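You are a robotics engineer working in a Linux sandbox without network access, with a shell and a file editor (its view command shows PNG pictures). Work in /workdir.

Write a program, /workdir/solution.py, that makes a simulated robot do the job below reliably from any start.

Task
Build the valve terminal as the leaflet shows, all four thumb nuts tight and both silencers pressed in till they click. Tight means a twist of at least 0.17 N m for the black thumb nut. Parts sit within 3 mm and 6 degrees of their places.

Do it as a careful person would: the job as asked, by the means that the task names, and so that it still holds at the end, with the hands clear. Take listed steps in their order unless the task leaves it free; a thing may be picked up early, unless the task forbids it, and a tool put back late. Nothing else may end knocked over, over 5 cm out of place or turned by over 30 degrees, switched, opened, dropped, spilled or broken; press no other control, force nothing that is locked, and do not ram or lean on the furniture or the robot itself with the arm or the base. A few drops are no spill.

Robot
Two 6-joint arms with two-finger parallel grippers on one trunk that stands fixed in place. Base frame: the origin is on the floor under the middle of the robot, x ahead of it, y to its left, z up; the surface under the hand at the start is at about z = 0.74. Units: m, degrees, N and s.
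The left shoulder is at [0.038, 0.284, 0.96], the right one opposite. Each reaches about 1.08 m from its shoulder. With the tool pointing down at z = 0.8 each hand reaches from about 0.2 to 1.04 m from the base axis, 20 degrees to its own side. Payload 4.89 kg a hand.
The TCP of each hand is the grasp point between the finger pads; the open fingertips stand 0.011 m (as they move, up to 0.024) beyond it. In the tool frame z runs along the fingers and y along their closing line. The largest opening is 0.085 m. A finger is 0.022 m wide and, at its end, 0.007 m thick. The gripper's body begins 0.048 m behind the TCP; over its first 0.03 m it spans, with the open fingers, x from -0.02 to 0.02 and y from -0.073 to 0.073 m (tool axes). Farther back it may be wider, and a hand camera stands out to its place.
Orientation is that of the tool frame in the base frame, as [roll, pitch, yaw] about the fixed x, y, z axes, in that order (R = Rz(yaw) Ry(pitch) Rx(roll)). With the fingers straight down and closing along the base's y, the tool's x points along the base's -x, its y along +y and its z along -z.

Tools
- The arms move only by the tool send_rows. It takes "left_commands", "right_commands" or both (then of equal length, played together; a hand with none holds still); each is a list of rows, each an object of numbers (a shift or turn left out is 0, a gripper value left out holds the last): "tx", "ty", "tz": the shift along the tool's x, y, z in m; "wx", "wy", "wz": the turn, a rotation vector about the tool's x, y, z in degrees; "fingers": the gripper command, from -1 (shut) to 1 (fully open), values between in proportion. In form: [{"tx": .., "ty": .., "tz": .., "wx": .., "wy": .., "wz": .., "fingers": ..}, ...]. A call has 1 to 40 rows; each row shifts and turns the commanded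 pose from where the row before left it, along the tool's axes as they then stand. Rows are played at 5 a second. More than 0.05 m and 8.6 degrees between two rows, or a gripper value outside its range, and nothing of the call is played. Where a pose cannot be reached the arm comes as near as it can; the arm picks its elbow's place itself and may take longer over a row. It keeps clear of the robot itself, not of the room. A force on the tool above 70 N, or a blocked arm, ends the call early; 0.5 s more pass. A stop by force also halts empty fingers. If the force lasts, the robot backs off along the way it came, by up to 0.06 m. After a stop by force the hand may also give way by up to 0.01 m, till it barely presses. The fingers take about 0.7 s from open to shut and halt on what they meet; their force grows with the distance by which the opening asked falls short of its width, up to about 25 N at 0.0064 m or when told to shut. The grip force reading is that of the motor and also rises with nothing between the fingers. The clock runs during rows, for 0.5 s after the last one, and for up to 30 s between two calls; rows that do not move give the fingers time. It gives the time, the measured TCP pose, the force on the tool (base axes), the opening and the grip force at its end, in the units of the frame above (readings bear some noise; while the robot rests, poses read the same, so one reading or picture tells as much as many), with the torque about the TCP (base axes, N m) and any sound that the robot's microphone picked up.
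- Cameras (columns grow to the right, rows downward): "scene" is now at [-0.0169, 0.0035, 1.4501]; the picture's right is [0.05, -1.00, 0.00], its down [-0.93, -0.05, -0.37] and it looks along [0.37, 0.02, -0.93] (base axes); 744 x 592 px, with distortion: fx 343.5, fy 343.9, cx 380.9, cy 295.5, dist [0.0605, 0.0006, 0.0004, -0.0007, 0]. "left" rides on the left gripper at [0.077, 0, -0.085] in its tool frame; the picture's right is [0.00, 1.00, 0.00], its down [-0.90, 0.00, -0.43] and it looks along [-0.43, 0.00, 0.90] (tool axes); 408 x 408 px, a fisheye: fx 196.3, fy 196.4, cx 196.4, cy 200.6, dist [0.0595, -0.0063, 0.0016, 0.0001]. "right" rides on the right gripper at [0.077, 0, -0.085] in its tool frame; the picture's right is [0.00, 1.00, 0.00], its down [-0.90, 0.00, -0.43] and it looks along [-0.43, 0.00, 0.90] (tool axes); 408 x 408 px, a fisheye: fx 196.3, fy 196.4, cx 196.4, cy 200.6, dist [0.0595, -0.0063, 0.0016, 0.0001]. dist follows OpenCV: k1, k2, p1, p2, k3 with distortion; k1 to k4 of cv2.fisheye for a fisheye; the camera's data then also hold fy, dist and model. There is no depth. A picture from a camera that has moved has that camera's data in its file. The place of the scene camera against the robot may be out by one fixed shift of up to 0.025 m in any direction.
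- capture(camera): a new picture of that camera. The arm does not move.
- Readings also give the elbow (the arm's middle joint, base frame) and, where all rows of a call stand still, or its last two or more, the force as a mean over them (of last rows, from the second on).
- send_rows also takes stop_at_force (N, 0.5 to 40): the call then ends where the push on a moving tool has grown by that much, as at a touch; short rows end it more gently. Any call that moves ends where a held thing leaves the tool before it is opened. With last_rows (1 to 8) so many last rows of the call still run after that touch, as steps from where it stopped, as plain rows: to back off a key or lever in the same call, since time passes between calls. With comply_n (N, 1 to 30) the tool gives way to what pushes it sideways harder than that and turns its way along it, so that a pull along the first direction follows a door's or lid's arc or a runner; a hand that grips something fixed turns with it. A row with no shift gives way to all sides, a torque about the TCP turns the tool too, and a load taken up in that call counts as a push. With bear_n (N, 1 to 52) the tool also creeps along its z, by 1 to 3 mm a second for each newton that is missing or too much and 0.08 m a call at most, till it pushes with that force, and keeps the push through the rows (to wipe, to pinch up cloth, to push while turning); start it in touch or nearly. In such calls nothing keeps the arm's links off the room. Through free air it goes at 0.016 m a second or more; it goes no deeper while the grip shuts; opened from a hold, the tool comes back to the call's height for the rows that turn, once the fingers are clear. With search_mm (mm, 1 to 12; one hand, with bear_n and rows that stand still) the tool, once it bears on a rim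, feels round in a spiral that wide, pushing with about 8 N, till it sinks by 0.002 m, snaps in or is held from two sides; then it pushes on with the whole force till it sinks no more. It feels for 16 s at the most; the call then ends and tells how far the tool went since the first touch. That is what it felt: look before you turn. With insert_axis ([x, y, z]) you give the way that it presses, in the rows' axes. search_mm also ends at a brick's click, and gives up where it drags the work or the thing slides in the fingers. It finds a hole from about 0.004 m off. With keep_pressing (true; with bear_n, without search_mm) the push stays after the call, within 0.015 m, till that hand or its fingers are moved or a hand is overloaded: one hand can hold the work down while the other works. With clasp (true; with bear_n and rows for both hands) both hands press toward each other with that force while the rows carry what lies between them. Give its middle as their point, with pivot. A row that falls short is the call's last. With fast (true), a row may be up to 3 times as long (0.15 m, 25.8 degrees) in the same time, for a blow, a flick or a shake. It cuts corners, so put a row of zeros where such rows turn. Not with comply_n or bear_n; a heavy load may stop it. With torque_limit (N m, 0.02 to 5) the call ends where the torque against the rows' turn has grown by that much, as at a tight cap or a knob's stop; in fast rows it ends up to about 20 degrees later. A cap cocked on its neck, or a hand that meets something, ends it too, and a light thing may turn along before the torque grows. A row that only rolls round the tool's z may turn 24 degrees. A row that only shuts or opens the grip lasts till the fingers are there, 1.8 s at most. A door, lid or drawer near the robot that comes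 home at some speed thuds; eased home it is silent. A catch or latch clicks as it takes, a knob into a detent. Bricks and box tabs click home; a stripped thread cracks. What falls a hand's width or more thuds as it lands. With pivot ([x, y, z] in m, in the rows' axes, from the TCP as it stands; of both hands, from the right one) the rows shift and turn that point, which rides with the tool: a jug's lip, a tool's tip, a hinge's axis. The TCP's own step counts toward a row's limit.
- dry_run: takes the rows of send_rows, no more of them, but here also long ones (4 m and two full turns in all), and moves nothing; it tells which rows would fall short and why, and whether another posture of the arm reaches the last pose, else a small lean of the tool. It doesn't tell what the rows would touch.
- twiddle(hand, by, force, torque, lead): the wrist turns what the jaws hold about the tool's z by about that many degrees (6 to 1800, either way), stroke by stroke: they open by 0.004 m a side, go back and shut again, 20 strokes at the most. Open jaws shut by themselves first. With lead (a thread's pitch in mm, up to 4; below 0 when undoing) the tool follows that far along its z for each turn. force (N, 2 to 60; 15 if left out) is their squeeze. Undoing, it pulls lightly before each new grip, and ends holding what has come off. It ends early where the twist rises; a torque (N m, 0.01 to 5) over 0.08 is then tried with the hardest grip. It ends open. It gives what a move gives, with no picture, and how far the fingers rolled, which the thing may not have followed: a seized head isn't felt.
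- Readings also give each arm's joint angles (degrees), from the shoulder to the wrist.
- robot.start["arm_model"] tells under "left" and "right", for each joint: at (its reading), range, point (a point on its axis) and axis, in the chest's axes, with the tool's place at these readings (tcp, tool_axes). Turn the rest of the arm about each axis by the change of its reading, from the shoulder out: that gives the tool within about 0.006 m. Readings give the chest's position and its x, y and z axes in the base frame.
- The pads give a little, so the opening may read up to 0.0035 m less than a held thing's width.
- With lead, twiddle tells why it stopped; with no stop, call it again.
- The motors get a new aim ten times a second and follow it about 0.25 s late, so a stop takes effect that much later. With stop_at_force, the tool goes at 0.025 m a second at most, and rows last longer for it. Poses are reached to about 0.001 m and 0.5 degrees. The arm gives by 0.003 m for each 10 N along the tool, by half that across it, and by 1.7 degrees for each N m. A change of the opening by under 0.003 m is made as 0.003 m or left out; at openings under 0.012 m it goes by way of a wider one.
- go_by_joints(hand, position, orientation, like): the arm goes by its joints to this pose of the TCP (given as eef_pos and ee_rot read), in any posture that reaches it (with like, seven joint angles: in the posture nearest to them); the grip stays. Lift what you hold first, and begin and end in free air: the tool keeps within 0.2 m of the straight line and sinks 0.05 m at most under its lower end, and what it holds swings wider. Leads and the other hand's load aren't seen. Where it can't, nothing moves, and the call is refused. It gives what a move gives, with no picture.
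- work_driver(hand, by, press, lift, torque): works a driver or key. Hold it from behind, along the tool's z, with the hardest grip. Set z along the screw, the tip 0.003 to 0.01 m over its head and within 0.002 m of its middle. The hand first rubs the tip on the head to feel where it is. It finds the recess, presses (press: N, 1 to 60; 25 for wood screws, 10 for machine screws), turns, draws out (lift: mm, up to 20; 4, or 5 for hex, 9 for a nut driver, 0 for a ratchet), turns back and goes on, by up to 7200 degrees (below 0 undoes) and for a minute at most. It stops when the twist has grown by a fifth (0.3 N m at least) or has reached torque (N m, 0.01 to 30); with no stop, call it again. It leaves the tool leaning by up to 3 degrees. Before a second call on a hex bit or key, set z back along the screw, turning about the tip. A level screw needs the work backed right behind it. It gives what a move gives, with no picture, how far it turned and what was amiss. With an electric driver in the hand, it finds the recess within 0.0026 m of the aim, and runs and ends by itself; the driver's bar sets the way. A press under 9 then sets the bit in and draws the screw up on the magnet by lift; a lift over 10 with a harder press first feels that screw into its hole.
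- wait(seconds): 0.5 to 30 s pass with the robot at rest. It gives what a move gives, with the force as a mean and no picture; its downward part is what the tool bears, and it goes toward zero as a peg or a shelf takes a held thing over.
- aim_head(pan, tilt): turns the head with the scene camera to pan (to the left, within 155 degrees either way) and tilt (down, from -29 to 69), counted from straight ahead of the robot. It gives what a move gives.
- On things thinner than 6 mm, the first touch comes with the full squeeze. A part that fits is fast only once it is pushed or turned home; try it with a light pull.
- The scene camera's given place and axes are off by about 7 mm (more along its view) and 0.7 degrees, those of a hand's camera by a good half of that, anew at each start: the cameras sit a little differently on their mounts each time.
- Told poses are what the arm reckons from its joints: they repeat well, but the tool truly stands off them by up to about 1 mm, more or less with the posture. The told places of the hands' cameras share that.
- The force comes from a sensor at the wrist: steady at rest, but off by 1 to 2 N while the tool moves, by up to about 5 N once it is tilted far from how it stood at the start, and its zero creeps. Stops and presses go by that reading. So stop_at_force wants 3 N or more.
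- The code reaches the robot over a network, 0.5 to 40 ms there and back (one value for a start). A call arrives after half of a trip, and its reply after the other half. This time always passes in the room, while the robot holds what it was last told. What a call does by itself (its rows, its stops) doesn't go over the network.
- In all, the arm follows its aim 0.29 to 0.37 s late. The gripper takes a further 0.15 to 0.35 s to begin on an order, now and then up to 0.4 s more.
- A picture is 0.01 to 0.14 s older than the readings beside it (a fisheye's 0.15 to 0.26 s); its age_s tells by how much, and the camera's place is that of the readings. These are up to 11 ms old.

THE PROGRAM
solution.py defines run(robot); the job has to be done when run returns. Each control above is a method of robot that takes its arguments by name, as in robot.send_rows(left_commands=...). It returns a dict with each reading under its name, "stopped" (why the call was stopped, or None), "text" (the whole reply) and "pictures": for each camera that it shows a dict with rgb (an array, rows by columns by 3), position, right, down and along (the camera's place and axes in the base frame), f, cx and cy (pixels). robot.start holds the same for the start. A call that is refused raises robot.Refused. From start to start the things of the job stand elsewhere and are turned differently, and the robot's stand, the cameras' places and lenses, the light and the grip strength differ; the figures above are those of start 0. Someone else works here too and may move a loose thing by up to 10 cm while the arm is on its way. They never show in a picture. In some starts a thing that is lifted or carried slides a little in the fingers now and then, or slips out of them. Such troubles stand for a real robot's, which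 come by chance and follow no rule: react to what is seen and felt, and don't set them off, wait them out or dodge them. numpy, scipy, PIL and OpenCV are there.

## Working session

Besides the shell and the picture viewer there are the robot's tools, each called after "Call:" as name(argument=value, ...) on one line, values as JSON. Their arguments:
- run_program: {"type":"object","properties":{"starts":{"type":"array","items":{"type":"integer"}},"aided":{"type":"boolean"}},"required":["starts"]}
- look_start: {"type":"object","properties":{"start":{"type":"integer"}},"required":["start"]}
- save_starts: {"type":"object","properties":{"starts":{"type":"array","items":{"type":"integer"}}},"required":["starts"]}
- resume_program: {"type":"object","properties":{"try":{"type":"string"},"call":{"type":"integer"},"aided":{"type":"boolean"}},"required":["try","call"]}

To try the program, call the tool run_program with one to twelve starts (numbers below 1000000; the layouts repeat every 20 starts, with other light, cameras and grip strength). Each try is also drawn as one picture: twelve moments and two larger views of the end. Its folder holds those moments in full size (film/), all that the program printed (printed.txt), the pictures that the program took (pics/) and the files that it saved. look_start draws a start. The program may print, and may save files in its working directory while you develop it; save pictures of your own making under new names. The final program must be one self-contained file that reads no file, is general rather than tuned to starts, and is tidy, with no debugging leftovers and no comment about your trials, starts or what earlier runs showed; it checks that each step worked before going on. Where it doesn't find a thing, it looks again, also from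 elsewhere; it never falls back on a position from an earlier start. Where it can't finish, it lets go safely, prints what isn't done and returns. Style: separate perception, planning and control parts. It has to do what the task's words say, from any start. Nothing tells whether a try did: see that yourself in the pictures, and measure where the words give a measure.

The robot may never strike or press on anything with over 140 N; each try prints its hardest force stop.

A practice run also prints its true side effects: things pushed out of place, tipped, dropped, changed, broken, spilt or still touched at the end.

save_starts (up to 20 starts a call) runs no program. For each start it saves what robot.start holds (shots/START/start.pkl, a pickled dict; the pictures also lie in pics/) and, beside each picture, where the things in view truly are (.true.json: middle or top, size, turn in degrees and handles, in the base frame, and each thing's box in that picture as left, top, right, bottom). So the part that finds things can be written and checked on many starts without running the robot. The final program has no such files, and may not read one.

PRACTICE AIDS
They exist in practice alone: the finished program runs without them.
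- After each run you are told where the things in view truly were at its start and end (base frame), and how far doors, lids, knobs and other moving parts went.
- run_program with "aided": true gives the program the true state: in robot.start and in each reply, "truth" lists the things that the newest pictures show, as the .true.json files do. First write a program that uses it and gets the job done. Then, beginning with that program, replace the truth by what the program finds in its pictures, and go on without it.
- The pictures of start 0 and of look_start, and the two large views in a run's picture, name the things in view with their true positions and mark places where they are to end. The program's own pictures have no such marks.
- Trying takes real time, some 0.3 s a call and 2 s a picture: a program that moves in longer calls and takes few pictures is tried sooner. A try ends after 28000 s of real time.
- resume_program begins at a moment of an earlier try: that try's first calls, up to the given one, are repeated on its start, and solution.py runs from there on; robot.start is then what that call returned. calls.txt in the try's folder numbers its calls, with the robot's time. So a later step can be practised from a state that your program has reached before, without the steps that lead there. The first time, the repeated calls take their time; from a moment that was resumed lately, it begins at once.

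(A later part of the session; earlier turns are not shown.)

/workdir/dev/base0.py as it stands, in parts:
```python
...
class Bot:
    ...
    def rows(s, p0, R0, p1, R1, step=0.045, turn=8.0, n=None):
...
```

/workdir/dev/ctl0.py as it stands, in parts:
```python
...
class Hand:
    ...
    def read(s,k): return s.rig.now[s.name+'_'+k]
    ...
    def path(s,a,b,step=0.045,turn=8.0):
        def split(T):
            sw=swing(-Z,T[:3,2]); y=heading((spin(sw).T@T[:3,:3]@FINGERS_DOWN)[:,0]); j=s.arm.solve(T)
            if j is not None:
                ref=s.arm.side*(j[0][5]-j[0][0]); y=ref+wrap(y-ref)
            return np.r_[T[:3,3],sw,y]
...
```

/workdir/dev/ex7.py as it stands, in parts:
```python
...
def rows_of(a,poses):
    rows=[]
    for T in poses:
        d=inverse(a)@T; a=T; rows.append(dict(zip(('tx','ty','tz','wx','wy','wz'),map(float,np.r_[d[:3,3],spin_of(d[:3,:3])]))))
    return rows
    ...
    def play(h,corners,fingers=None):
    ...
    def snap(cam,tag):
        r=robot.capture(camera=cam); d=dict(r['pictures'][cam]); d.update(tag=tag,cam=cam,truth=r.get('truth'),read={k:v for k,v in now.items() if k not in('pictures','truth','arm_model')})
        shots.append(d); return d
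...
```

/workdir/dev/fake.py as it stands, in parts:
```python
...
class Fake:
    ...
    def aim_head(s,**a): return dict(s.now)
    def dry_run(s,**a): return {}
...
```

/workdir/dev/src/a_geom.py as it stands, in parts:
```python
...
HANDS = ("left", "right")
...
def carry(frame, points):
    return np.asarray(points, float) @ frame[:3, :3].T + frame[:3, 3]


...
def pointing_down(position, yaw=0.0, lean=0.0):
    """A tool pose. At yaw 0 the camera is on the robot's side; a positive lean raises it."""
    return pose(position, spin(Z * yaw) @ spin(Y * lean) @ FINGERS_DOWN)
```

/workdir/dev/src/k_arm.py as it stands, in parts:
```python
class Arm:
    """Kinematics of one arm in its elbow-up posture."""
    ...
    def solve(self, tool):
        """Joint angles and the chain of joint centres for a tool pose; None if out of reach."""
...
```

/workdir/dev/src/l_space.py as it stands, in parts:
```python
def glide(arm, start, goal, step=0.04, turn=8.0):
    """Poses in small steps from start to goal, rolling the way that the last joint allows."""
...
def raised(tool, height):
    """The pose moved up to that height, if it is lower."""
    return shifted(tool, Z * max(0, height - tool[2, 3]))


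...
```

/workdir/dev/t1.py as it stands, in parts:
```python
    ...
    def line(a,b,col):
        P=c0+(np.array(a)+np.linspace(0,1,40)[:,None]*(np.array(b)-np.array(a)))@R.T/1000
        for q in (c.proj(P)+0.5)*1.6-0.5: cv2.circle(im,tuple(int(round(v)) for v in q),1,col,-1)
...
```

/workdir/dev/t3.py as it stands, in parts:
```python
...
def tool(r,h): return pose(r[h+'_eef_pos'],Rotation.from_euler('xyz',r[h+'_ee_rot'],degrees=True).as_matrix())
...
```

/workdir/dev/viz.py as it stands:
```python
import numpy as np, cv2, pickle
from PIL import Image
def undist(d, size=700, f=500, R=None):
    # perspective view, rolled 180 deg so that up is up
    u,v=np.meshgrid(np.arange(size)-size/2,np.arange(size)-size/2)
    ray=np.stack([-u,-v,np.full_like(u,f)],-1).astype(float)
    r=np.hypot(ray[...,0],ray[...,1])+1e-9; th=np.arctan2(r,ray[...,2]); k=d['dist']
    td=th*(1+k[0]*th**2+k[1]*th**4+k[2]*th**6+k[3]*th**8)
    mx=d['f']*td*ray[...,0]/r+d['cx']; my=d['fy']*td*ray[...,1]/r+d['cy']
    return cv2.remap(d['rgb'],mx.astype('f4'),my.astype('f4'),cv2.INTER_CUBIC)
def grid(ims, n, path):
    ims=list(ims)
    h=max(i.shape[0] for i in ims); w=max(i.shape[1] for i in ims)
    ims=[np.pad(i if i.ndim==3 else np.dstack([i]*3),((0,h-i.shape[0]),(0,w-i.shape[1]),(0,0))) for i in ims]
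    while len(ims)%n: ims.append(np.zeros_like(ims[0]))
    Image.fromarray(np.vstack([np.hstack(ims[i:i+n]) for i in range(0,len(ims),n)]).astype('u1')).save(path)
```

```bash
cd /workdir; ls runs/010_start9/film; python - <<'EOF'
import pickle,numpy as np,sys
sys.path.insert(0,'dev')
from viz import *
D=pickle.load(open('runs/010_start9/data.pkl','rb')); S=D['shots']
for i,s in enumerate(S[26:34]): print(i+26,s['cam'],s['tag'],s['read']['t'],s['read']['left_eef_pos'],s['read']['left_ee_rot'],s['read']['stopped'],[l[:400] for l in s['read']['text'].split('\n') if not l.startswith(('left_','right_','chest','head','t:','left joints','right joints'))])
print([(i,t['name'],t['centre']) for i,t in enumerate(D['parts'])])
from PIL import Image
import glob
f=sorted(glob.glob('runs/010_start9/film/*'))
grid([np.array(Image.open(x).convert('RGB')) for x in (f[1],f[7])]+[S[0]['rgb']],3,'tmp/a.png')
EOF
```

```text
00_0s.png
01_11s.png
02_25s.png
03_40s.png
04_53s.png
05_66s.png
06_75s.png
07_90s.png
08_106s.png
09_119s.png
10_133s.png
11_146s.png
26 left hover 5 78.7 [0.5721, 0.4657, 0.8173] [179.8, 0.4, -135.1] None []
27 left look 7 83.1 [0.3137, 0.1823, 0.8301] [-179.9, -0.1, -90.1] None []
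28 left look 7 85.2 [0.458, 0.1629, 0.8427] [179.7, 14.0, -90.0] None []
29 left look 12 90.0 [0.4052, -0.2337, 0.8481] [-179.8, 0.1, -90.0] None []
30 left look 12 91.7 [0.2729, -0.2336, 0.8493] [179.9, 0.0, -90.0] None ['left hand out of reach, approached as far as the arm can: row 4 (row 4: the arm would meet the other arm; short by 0.01 m and 0.0 degrees)']
31 left hover 12 93.2 [0.2732, -0.2336, 0.8491] [179.9, 0.0, -90.5] None ['left hand out of reach, approached as far as the arm can: row 1 (row 1: the arm would meet the other arm; short by 0.005 m and 7.0 degrees)']
32 right man 99.7 [0.2733, -0.2333, 0.8521] [179.9, 0.0, -90.5] None ['right hand out of reach, approached as far as the arm can: row 19 (row 19: the arm would meet the other arm; short by 0.012 m and 1.0 degrees)']
33 right man 101.7 [0.2733, -0.2333, 0.8521] [179.9, 0.0, -90.5] None ['right hand out of reach, approached as far as the arm can: row 1 (row 1: the arm would meet the other arm; short by 0.029 m and 7.0 degrees)']
[(0, 'blue valve', [0.552, 0.121, 0.774]), (1, 'solenoid coil', [0.498, 0.275, 0.767]), (2, 'green valve', [0.443, 0.164, 0.774]), (3, 'solenoid coil', [0.297, 0.019, 0.767]), (4, 'orange valve', [0.311, 0.373, 0.774]), (5, 'solenoid coil', [0.572, 0.465, 0.754]), (6, 'red blanking plate', [0.605, -0.238, 0.758]), (7, 'black thumb nut', [0.386, 0.112, 0.759]), (8, 'black thumb nut', [0.398, -0.183, 0.759]), (9, 'black thumb nut', [0.392, -0.382, 0.75]), (10, 'black thumb nut', [0.483, -0.354, 0.759]), (11, 'white silencer', [0.281, -0.191, 0.779]), (12, 'white silencer', [0.334, -0.303, 0.779])]
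```

View /workdir/tmp/a.png

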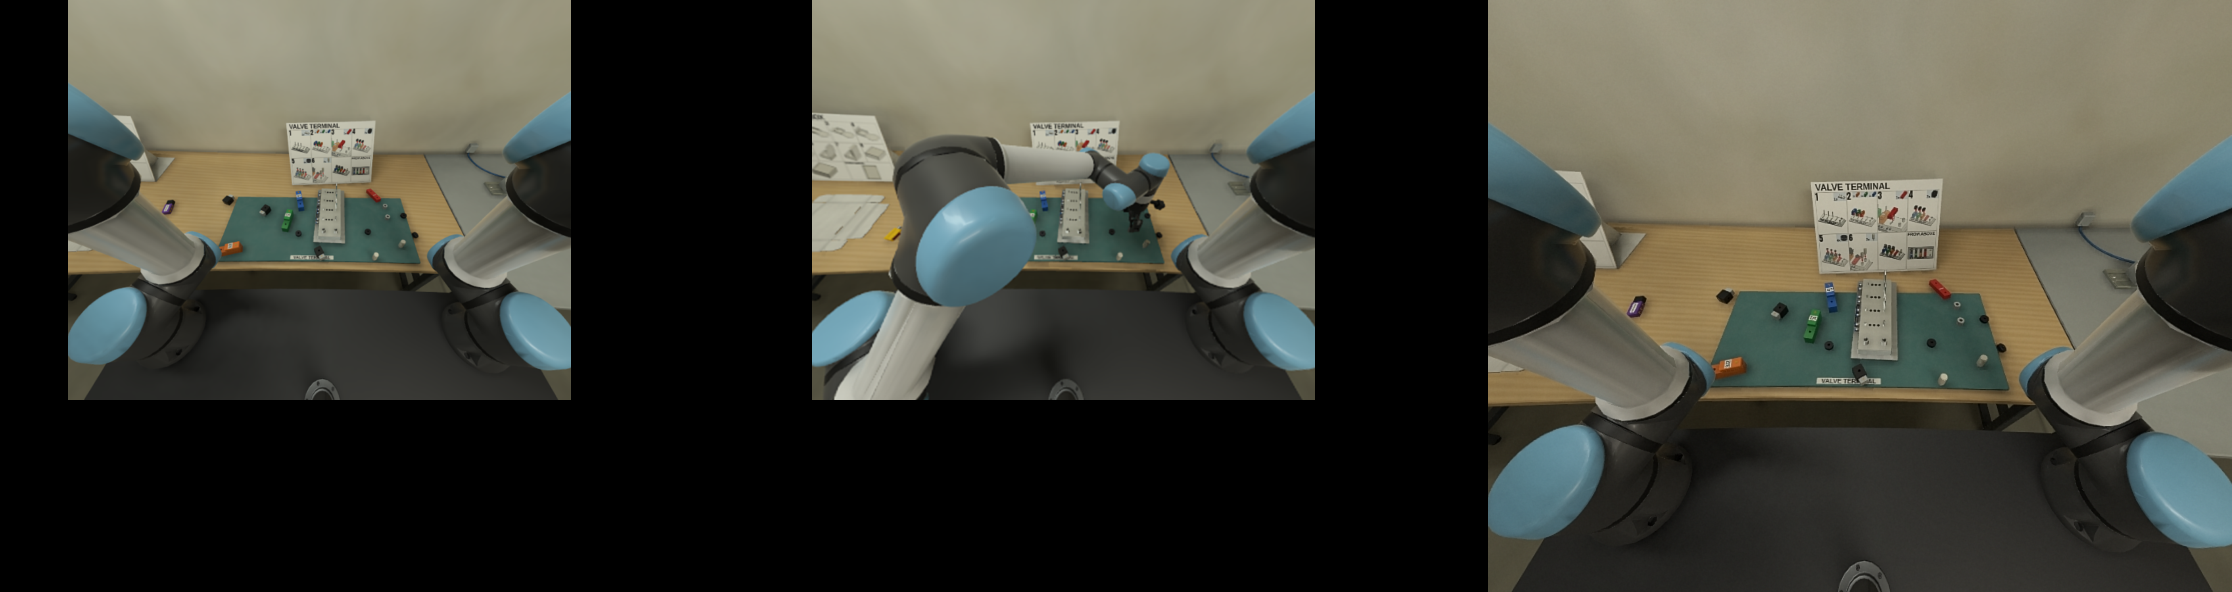

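```bash
cd /workdir/dev; python - <<'EOF'
s=open('ex7.py').read()
head=s[:s.index("    park={")]
open('ex8.py','w').write(head+'''    park={h:pointing_down((0.38,0.36*s,1.42)) for h,s in zip(HANDS,(1,-1))}
    for h in HANDS: play(h,[raised(tool(h),1.15),park[h]]); print(now[h+'_joint angles'])
    now.update(robot.aim_head(pan=0,tilt=55)); snap('scene','scene')
    h='left'; a=arms[h]; play(h,[pointing_down((0.5,0.1,1.0))]); out=[]; rng=np.random.default_rng(0)
    while len(out)<500:
        p=np.array([rng.uniform(0.18,0.42),rng.uniform(-0.55,0.6),rng.uniform(0.77,0.95)])
        G=pointing_down(p,rng.uniform(0,360),rng.choice([0,0,0,rng.uniform(-35,60)]))
        j=a.solve(G)
        if not j or not np.all((j[0]>a.range[:,0]+2)&(j[0]<a.range[:,1]-1)): continue
        via=G.copy(); via[:2,3]=(0.55,p[1]*0.5); 
        P=glide(a,tool(h),via,0.1,30)+[G]
        r=robot.dry_run(left_commands=rows_of(tool(h),P)); out.append((G,len(P),r['text']))
    pickle.dump(dict(out=out,shots=shots,park=park),open('data.pkl','wb')); print('real',time.time()-t0)
''')
EOF
cat src/a_geom.py src/b_shapes.py src/c_things.py src/k_arm.py src/l_space.py ex8.py > ../solution.py
```

```text
(no output)
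```

Call:
run_program(starts=[12], aided=true)

```text
start 12: the program ran to its end; ended at 20 s after 505 calls; force stops 0; side effects: none; picture: runs/011_start12/film.png
truly, at the start (base frame, m): valve manifold middle [0.429, -0.015, 0.806], turned -90.0 degrees; blue valve middle [0.253, 0.058, 0.774], turned -86.0 degrees; solenoid coil middle [0.412, 0.371, 0.767], turned 49.0 degrees; green valve middle [0.558, 0.11, 0.77], turned -33.0 degrees; solenoid coil middle [0.526, 0.368, 0.767], turned 165.0 degrees; orange valve middle [0.327, 0.253, 0.774], turned -106.0 degrees; solenoid coil middle [0.575, 0.206, 0.754], turned -104.0 degrees; red blanking plate middle [0.398, -0.239, 0.76], turned 23.0 degrees; black thumb nut middle [0.319, -0.116, 0.759], turned 151.0 degrees; black thumb nut middle [0.29, -0.05, 0.759], turned -53.0 degrees; black thumb nut middle [0.259, -0.387, 0.759], turned 98.0 degrees; black thumb nut middle [0.24, -0.17, 0.759], turned -63.0 degrees; white silencer middle [0.584, -0.041, 0.749], turned 99.0 degrees; white silencer middle [0.524, -0.323, 0.779], turned 134.0 degrees; valve terminal leaflet middle [0.728, -0.08, 0.873], turned -87.0 degrees; valve terminal board middle [0.379, -0.015, 0.755], turned -90.0 degrees
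truly, at the end (base frame, m): valve manifold middle [0.429, -0.015, 0.806], turned -90.0 degrees; blue valve middle [0.253, 0.058, 0.774], turned -86.0 degrees; solenoid coil middle [0.412, 0.371, 0.767], turned 49.0 degrees; green valve middle [0.558, 0.11, 0.77], turned -33.0 degrees; solenoid coil middle [0.526, 0.368, 0.767], turned 165.0 degrees; orange valve middle [0.327, 0.253, 0.774], turned -106.0 degrees; solenoid coil middle [0.575, 0.206, 0.754], turned -104.0 degrees; red blanking plate middle [0.398, -0.239, 0.76], turned 23.0 degrees; black thumb nut middle [0.319, -0.116, 0.759], turned 151.0 degrees; black thumb nut middle [0.29, -0.05, 0.759], turned -53.0 degrees; black thumb nut middle [0.259, -0.387, 0.759], turned 98.0 degrees; black thumb nut middle [0.24, -0.17, 0.759], turned -63.0 degrees; white silencer middle [0.584, -0.041, 0.749], turned 99.0 degrees; white silencer middle [0.524, -0.323, 0.779], turned 134.0 degrees; valve terminal board middle [0.379, -0.015, 0.755], turned -90.0 degrees; valve terminal leaflet middle [0.728, -0.08, 0.873], turned -87.0 degrees
[-13.6, -10.0, 0.0, 53.7, 43.8, 90.0, -13.7]
[-13.8, -10.2, 0.0, 54.0, 43.8, 90.0, -13.8]
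real 68.3444607257843
```

```bash
cd /workdir/dev; cat > t4.py <<'EOF'
for m in ('a_geom','b_shapes','c_things','k_arm'): exec(open(f'src/{m}.py').read())
import pickle,re,collections
D=pickle.load(open('../runs/011_start12/data.pkl','rb')); st=pickle.load(open('../shots/12/start.pkl','rb'))
a,b=(Arm(st['arm_model'][h],np.array(st['chest position'])) for h in HANDS)
im=np.full((500,1300,3),255,'u1'); C=collections.Counter(); rows=[]
for G,n,t in D['out']:
    m=re.search(r'\(row (\d+): ([^;]*);',t); why='ok' if 'every row' in t else m.group(2) if int(m.group(1))==n else 'early '+m.group(2)
    C[why]+=1; col={'ok':(0,170,0)}.get(why,(255,0,0) if 'other' in why else (0,0,255) if 'body' in why else (0,0,0))
    j,ch=a.solve(G); rows.append((why,G,j,ch))
    p=G[:3,3]; q=(int(650-p[1]*1000),int(550-p[0]*1000)); cv2.circle(im,q,4,col,-1); cam=carry(G,(0.03,0,0)); cv2.line(im,q,(int(650-cam[1]*1000),int(550-cam[0]*1000)),col)
    if G[2,2]>-0.99: cv2.circle(im,q,7,col,1)
for y in (.42,-.42): cv2.circle(im,(int(650-y*1000),490),75,(0,0,0))
print(C); cv2.imwrite('../tmp/a.png',im[:,:,::-1])
for why,G,j,ch in sorted(rows,key=lambda r:r[0]):
    if 'body' not in why and 'other' not in why and why!='ok': print(why,np.round(G[:3,3],2),np.round(j))
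print('ok elbow',sorted(round(r[2][2]) for r in rows if r[0]=='ok')[-12:])
print('body',[(round(r[2][2]),round(r[2][3])) for r in sorted(rows,key=lambda r:r[2][2]) if 'body' in r[0]][:40])
cv2.imwrite('../tmp/b.png',D['shots'][0]['rgb'][:,:,::-1])
EOF
python t4.py
```

```text
Counter({'ok': 411, "the arm would meet the robot's body": 30, 'the arm would meet the other arm': 30, 'joint 6 at its end (1 is at the shoulder)': 23, 'early joint 6 at its end (1 is at the shoulder)': 5, 'early joint 3 at its end (1 is at the shoulder)': 1})
early joint 3 at its end (1 is at the shoulder) [ 0.21 -0.23  0.93] [55. 52. 49. 50. 63. 20.]
early joint 6 at its end (1 is at the shoulder) [0.27 0.1  0.95] [  36.  -12.  130.  118.   90. -170.]
early joint 6 at its end (1 is at the shoulder) [0.41 0.45 0.93] [-28. -15. 136. 121.  90. 144.]
early joint 6 at its end (1 is at the shoulder) [0.42 0.22 0.88] [ 11.   0. 132. 132.  90. 171.]
early joint 6 at its end (1 is at the shoulder) [ 0.35 -0.34  0.9 ] [  60.   50.   54.  104.   90. -160.]
early joint 6 at its end (1 is at the shoulder) [ 0.18 -0.15  0.85] [  59.   36.   84.   91.   77. -159.]
joint 6 at its end (1 is at the shoulder) [ 0.42 -0.15  0.8 ] [  48.   39.  115.  190.   95. -173.]
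joint 6 at its end (1 is at the shoulder) [ 0.26 -0.35  0.89] [  66.   47.   61.  108.   90. -164.]
joint 6 at its end (1 is at the shoulder) [0.37 0.45 0.83] [-31.  -8. 151. 143.  90. 152.]
joint 6 at its end (1 is at the shoulder) [0.29 0.59 0.92] [-66. -29. 144. 115.  90. 158.]
joint 6 at its end (1 is at the shoulder) [0.28 0.48 0.92] [-51. -44. 149. 104.  90. 141.]
joint 6 at its end (1 is at the shoulder) [ 0.2  -0.11  0.8 ] [  58.   38.   91.   95.   82. -168.]
joint 6 at its end (1 is at the shoulder) [ 0.19 -0.33  0.79] [  70.   49.   73.  122.   90. -170.]
joint 6 at its end (1 is at the shoulder) [ 0.27 -0.43  0.87] [  69.   52.   63.  136.   99. -159.]
joint 6 at its end (1 is at the shoulder) [0.33 0.53 0.78] [-49.   1. 157. 157.  90. 147.]
joint 6 at its end (1 is at the shoulder) [ 0.18 -0.19  0.85] [  66.   28.   99.  127.   90. -163.]
joint 6 at its end (1 is at the shoulder) [ 0.26 -0.36  0.87] [  66.   49.   59.  108.   90. -159.]
joint 6 at its end (1 is at the shoulder) [0.22 0.53 0.91] [-70. -33. 145.  94.  95. 166.]
joint 6 at its end (1 is at the shoulder) [ 0.33 -0.29  0.91] [  61.   36.   83.  134.   94. -166.]
joint 6 at its end (1 is at the shoulder) [0.25 0.42 0.93] [-45. -58. 150.  91.  90. 144.]
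joint 6 at its end (1 is at the shoulder) [0.41 0.4  0.94] [-20. -16. 135. 119.  90. 169.]
joint 6 at its end (1 is at the shoulder) [ 0.42 -0.26  0.91] [  52.   42.   66.  108.   90. -169.]
joint 6 at its end (1 is at the shoulder) [0.23 0.17 0.95] [  30.  -26.  139.  113.   90. -169.]
joint 6 at its end (1 is at the shoulder) [ 0.23 -0.35  0.92] [  68.   45.   59.  104.   90. -172.]
joint 6 at its end (1 is at the shoulder) [ 0.39 -0.32  0.81] [  56.   54.   59.  113.   90. -173.]
joint 6 at its end (1 is at the shoulder) [ 0.24 -0.33  0.92] [  68.   37.   77.  127.   96. -155.]
joint 6 at its end (1 is at the shoulder) [0.24 0.56 0.85] [-74. -33. 158. 125.  90. 125.]
joint 6 at its end (1 is at the shoulder) [0.41 0.59 0.78] [-45.  13. 141. 154.  90. 170.]
joint 6 at its end (1 is at the shoulder) [0.22 0.58 0.89] [-83. -43. 154. 111.  90. 148.]
ok elbow [158, 158, 158, 158, 158, 158, 158, 158, 158, 159, 159, 159]
body [(105, 138), (115, 142), (142, 72), (147, 154), (147, 150), (149, 89), (150, 85), (153, 96), (154, 74), (154, 89), (155, 97), (156, 98), (156, 110), (157, 122), (158, 93), (158, 109), (158, 82), (160, 114), (160, 160), (160, 129), (160, 87), (161, 91), (161, 143), (161, 164), (161, 157), (161, 160), (161, 128), (162, 157), (163, 153), (163, 170)]
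```

View /workdir/tmp/a.png

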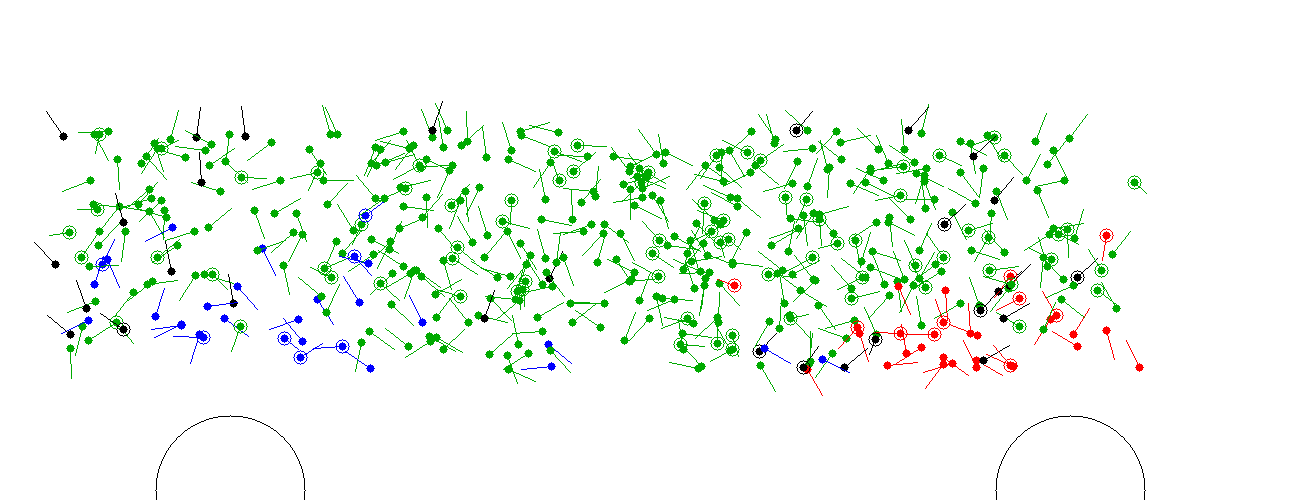

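View /workdir/tmp/b.png

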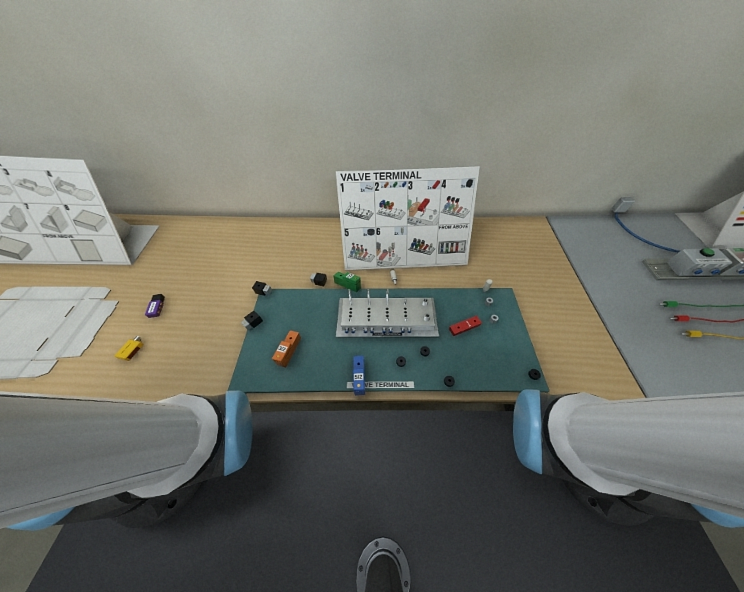

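```bash
cd /workdir; ls; ls dev dev/src runs; wc -l dev/*.py dev/src/*.py
```

```text
dev
pics
runs
shots
solution.py
start0
tmp
dev:
base0.py
cal.pkl
cal5r.pkl
cam.py
ctl0.py
eng0.py
ex1.py
ex2.py
ex3.py
ex4.py
ex5.py
ex6.py
ex7.py
ex8.py
fake.py
m1.py
m2.py
m3.py
m4.py
m5.py
m6.py
m7.py
per0.py
src
t1.py
t2.py
t3.py
t4.py
t_ik.py
viz.py

dev/src:
a_geom.py
b_shapes.py
c_things.py
k_arm.py
l_space.py

runs:
002_start6
003_start5
004_start6
005_start5
006_start5
007_start5
008_start5
009_start0
009_start10
009_start11
009_start12
009_start14
009_start15
009_start18
009_start19
009_start3
009_start4
009_start6
009_start9
010_start9
011_start12
   49 dev/base0.py
   25 dev/cam.py
   49 dev/ctl0.py
   81 dev/eng0.py
   23 dev/ex1.py
   46 dev/ex2.py
   38 dev/ex3.py
   22 dev/ex4.py
   47 dev/ex5.py
   28 dev/ex6.py
   68 dev/ex7.py
   39 dev/ex8.py
   20 dev/fake.py
   26 dev/m1.py
   31 dev/m2.py
   29 dev/m3.py
   20 dev/m4.py
   30 dev/m5.py
   15 dev/m6.py
   17 dev/m7.py
  174 dev/per0.py
   17 dev/t1.py
   13 dev/t2.py
   20 dev/t3.py
   18 dev/t4.py
   22 dev/t_ik.py
   16 dev/viz.py
   83 dev/src/a_geom.py
  102 dev/src/b_shapes.py
   44 dev/src/c_things.py
   51 dev/src/k_arm.py
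   91 dev/src/l_space.py
 1354 total
```

```bash
cd /workdir/dev; cat src/a_geom.py src/b_shapes.py src/c_things.py
```

```text
import functools
import itertools
from dataclasses import dataclass, field

import cv2
import numpy as np
from scipy import ndimage
from scipy.optimize import least_squares
from scipy.spatial.transform import Rotation

# =====================================================================================
# Geometry.  Lengths are in metres, angles in degrees, poses are 4 x 4 matrices.
# =====================================================================================

MM = 0.001
X, Y, Z = np.eye(3)
HANDS = ("left", "right")


def unit(v):
    return v / (np.linalg.norm(v, axis=-1, keepdims=True) + 1e-12)


def pose(position=(0, 0, 0), rotation=np.eye(3)):
    result = np.eye(4)
    result[:3, :3], result[:3, 3] = rotation, position
    return result


def spin(vector):
    """The rotation matrix of a rotation vector."""
    return cv2.Rodrigues(np.radians(np.asarray(vector, float)))[0]


def spin_of(rotation):
    return Rotation.from_matrix(rotation).as_rotvec(degrees=True)


def turned(vector):
    return pose(rotation=spin(vector))


def shifted(frame, by):
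    return pose(frame[:3, 3] + by, frame[:3, :3])


def inverse(frame):
    return pose(-frame[:3, :3].T @ frame[:3, 3], frame[:3, :3].T)


def carry(frame, points):
    return np.asarray(points, float) @ frame[:3, :3].T + frame[:3, 3]


def angle_between(a, b):
    return np.degrees(np.arccos(np.clip(unit(a) @ unit(b), -1, 1)))


def swing(a, b):
    """The rotation vector of the shortest turn from direction a to direction b."""
    return unit(np.cross(a, b)) * angle_between(a, b)


def heading(vector):
    return np.degrees(np.arctan2(vector[1], vector[0]))


def wrap(angle):
    return (angle + 180) % 360 - 180


def gap(a, b):
    """Distance and angle between two poses."""
    return np.linalg.norm(a[:3, 3] - b[:3, 3]), np.linalg.norm(spin_of(a[:3, :3].T @ b[:3, :3]))


FINGERS_DOWN = np.diag([-1.0, 1.0, -1.0])


def pointing_down(position, yaw=0.0, lean=0.0):
    """A tool pose. At yaw 0 the camera is on the robot's side; a positive lean raises it."""
    return pose(position, spin(Z * yaw) @ spin(Y * lean) @ FINGERS_DOWN)

class Solid:
    """A convex prism between two outlines (in mm), and points along its edges.

    A smooth solid is round: its side edges show only as its outline.  A mark is a patch of
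    paint on the solid listed before it."""

    def __init__(self, low, high, paint=None, smooth=False, mark=False):
        low, high = np.array(low, float) * MM, np.array(high, float) * MM
        self.paint, self.mark, self.corners = paint, mark, np.vstack([low, high])
        self.middle = self.corners.mean(axis=0)
        low_next, high_next = np.roll(low, -1, axis=0), np.roll(high, -1, axis=0)
        sides = unit(np.cross(low_next - low, high - low))
        sides *= np.sign(np.sum(sides * (low - self.middle), axis=1))[:, None]
        lid = unit(np.cross(high[1] - high[0], high[2] - high[0]))
        lid *= np.sign(lid @ (high[0] - self.middle))
        self.lid, self.normals = lid, np.vstack([sides, lid, -lid])
        self.offsets = (self.corners @ self.normals.T).max(axis=0)
        edges = [(a, b, lid if mark else side, lid, False) for a, b, side in zip(high, high_next, sides)]
        if not mark:
            edges += [(a, b, side, -lid, False) for a, b, side in zip(low, low_next, sides)]
            edges += [(*edge, smooth) for edge in zip(low, high, np.roll(sides, 1, axis=0), sides)]
        counts = [int(np.clip(np.linalg.norm(b - a) / (1.5 * MM), 1, 60)) for a, b, *_ in edges]
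        start, end, one, other, self.smooth = (np.repeat(column, counts, axis=0) for column in zip(*edges))
        along = np.concatenate([(np.arange(count) + 0.5) / count for count in counts])
        self.points, self.tangents = start + along[:, None] * (end - start), unit(end - start)
        self.faces = np.stack([one, other])

    def blocks(self, eye, points):
        """Which of the points this solid hides from the eye."""
        closing = (points - eye) @ self.normals.T
        cuts = (self.offsets - self.normals @ eye) / np.where(closing == 0, 1e-12, closing)
        enter = np.where(closing < 0, cuts, -np.inf).max(axis=1)
        return (enter < np.where(closing >= 0, cuts, np.inf).min(axis=1)) & (enter > 0) & (enter < 0.995)


def box(x, y, z, paint=None, **options):
    outline = [(x[0], y[0]), (x[1], y[0]), (x[1], y[1]), (x[0], y[1])]
    return Solid([(*p, z[0]) for p in outline], [(*p, z[1]) for p in outline], paint, **options)


def cylinder(x, y, radius, z, paint=None, top_radius=None, **options):
    angles = np.linspace(0, 2 * np.pi, 24 if radius > 5 else 16, endpoint=False)
    ring = lambda r, height: [(x + r * np.cos(a), y + r * np.sin(a), height) for a in angles]
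    return Solid(ring(radius, z[0]), ring(top_radius or radius, z[1]), paint, smooth=True, **options)


def slab(x, outline, paint=None):
    """A prism along x with an outline in y and z."""
    return Solid([(x[0], *p) for p in outline], [(x[1], *p) for p in outline], paint)


def spot(x, y, z, radius, paint, facing=1):
    return cylinder(x, y, radius, (z, z + 0.02 * facing), paint, mark=True)


def patch(x, y, z, paint):
    return box(x, y, (z, z + 0.02), paint, mark=True)


class Shape:
    """A rigid thing made of solids."""

    def __init__(self, *solids):
        self.solids = solids
        self.hull = [solid for solid in solids if not solid.mark]
        self.corners = np.vstack([solid.corners for solid in self.hull])
        self.low, self.high = self.corners.min(axis=0), self.corners.max(axis=0)
        self.middle = (self.low + self.high) / 2
        self.normals = np.vstack([solid.normals for solid in self.hull])
        self.offsets = np.concatenate([solid.offsets for solid in self.hull])
        self.firsts = np.cumsum([0] + [len(solid.offsets) for solid in self.hull[:-1]])
        self.skin = np.vstack([self.corners] + [s.points[::max(2, len(s.points) // 150)] for s in self.hull])

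    def distance(self, points, limit):
        """How near the nearest of the points comes (negative inside), at most limit."""
        points = points[np.all((points > self.low - limit) & (points < self.high + limit), axis=1)]
        if not len(points):
            return limit
        heights = self.normals @ points.T - self.offsets[:, None]
        return min(limit, np.maximum.reduceat(heights, self.firsts, axis=0).min())


@dataclass(eq=False)
class Body:
    """A shape at a pose."""
    shape: Shape
    pose: np.ndarray

    @property
    def middle(self):
        return carry(self.pose, self.shape.middle)

    def distance(self, other, limit):
        """The gap to another body (negative where they overlap), at most limit."""
        into = inverse(self.pose) @ other.pose
        corners = carry(into, other.shape.corners)
        if np.any(corners.min(axis=0) > self.shape.high + limit) or np.any(corners.max(axis=0) < self.shape.low - limit):
            return limit
        return min(self.shape.distance(carry(into, other.shape.skin), limit),
                   other.shape.distance(carry(inverse(into), self.shape.skin), limit))


# =====================================================================================
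# The things of the job, and the hand.  Shapes are given in mm.
# =====================================================================================

TABLE_HEIGHT = 0.74
MAT_THICKNESS = 0.012
MANIFOLD_HEIGHT = 0.038
STATIONS = (-104, -52, 0, 52)
STUD_Y = 24
PORTS = ((109.7, 25), (109.7, -25))


def fingertip(width):
    """How far the fingertips stand beyond the TCP at an opening; they move on an arc."""
    return np.sqrt(0.0572 ** 2 - (width / 2 - 0.0052) ** 2) - 0.0325


@functools.lru_cache(maxsize=None)
def hand_shape(width_mm):
    """The gripper, its camera and the wrist in the tool frame."""
    tip, pad = fingertip(width_mm * MM) / MM, width_mm / 2
    links = (((-11, 11), [(pad, tip), (pad + 7.5, tip), (pad + 13, tip - 16), (pad + 13, tip - 38), (pad, tip - 38)]),
             ((-14, 14), [(pad + 3, tip - 39), (pad + 14, tip - 38), (pad + 31, tip - 45), (pad + 3, tip - 53)]),
             ((-20, 20), [(pad + 2, tip - 42), (pad + 13, tip - 45), (19, -84), (7, -84)]),
             ((-14, 14), [(pad + 15, tip - 48), (pad + 31, tip - 45), (69, -68), (66, -90), (20, -90)]))
    fingers = [slab(x, [(side * y, z) for y, z in outline]) for x, outline in links for side in (1, -1)]
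    return Shape(*fingers, box((-20, 20), (-42, 42), (-97, -52)), box((-57, 38), (-38, 38), (-115, -76)),
                 cylinder(0, 0, 44, (-200, -97)), box((38, 100), (-17, 17), (-116, -78)))


CAMERA_MOUNT = pose((0.077, 0, -0.0843), spin(Y * -25.5) @ spin(Z * 90))

TABLE = Shape(box((-700, 700), (-450, 700), (-60, 0)))
MAT = Shape(box((-400, 400), (-160, 160), (-12, 0), "teal"))
LEAFLET = Shape(slab((-210, 210), [(-96, 0), (96, 0), (39, 265)], "grey"))
MANIFOLD = Shape(
    box((-145, 145), (-66, 66), (-38, -30), "grey"),
    box((-130, 130), (-46, 46), (-30, 0), "grey"),
    *(spot(x, y, 0, 3.8, "black") for x in STATIONS for y in (-16, -4, 8)),
    *(cylinder(x, STUD_Y, 2.8, (0, 27 if x > 0 else 71), "grey") for x in STATIONS),
    *(cylinder(x, -30, 2.5, (0, 10), "grey") for x in STATIONS),
    *(cylinder(x, y, 7.5, (0, 18), "grey") for x, y in PORTS))
```

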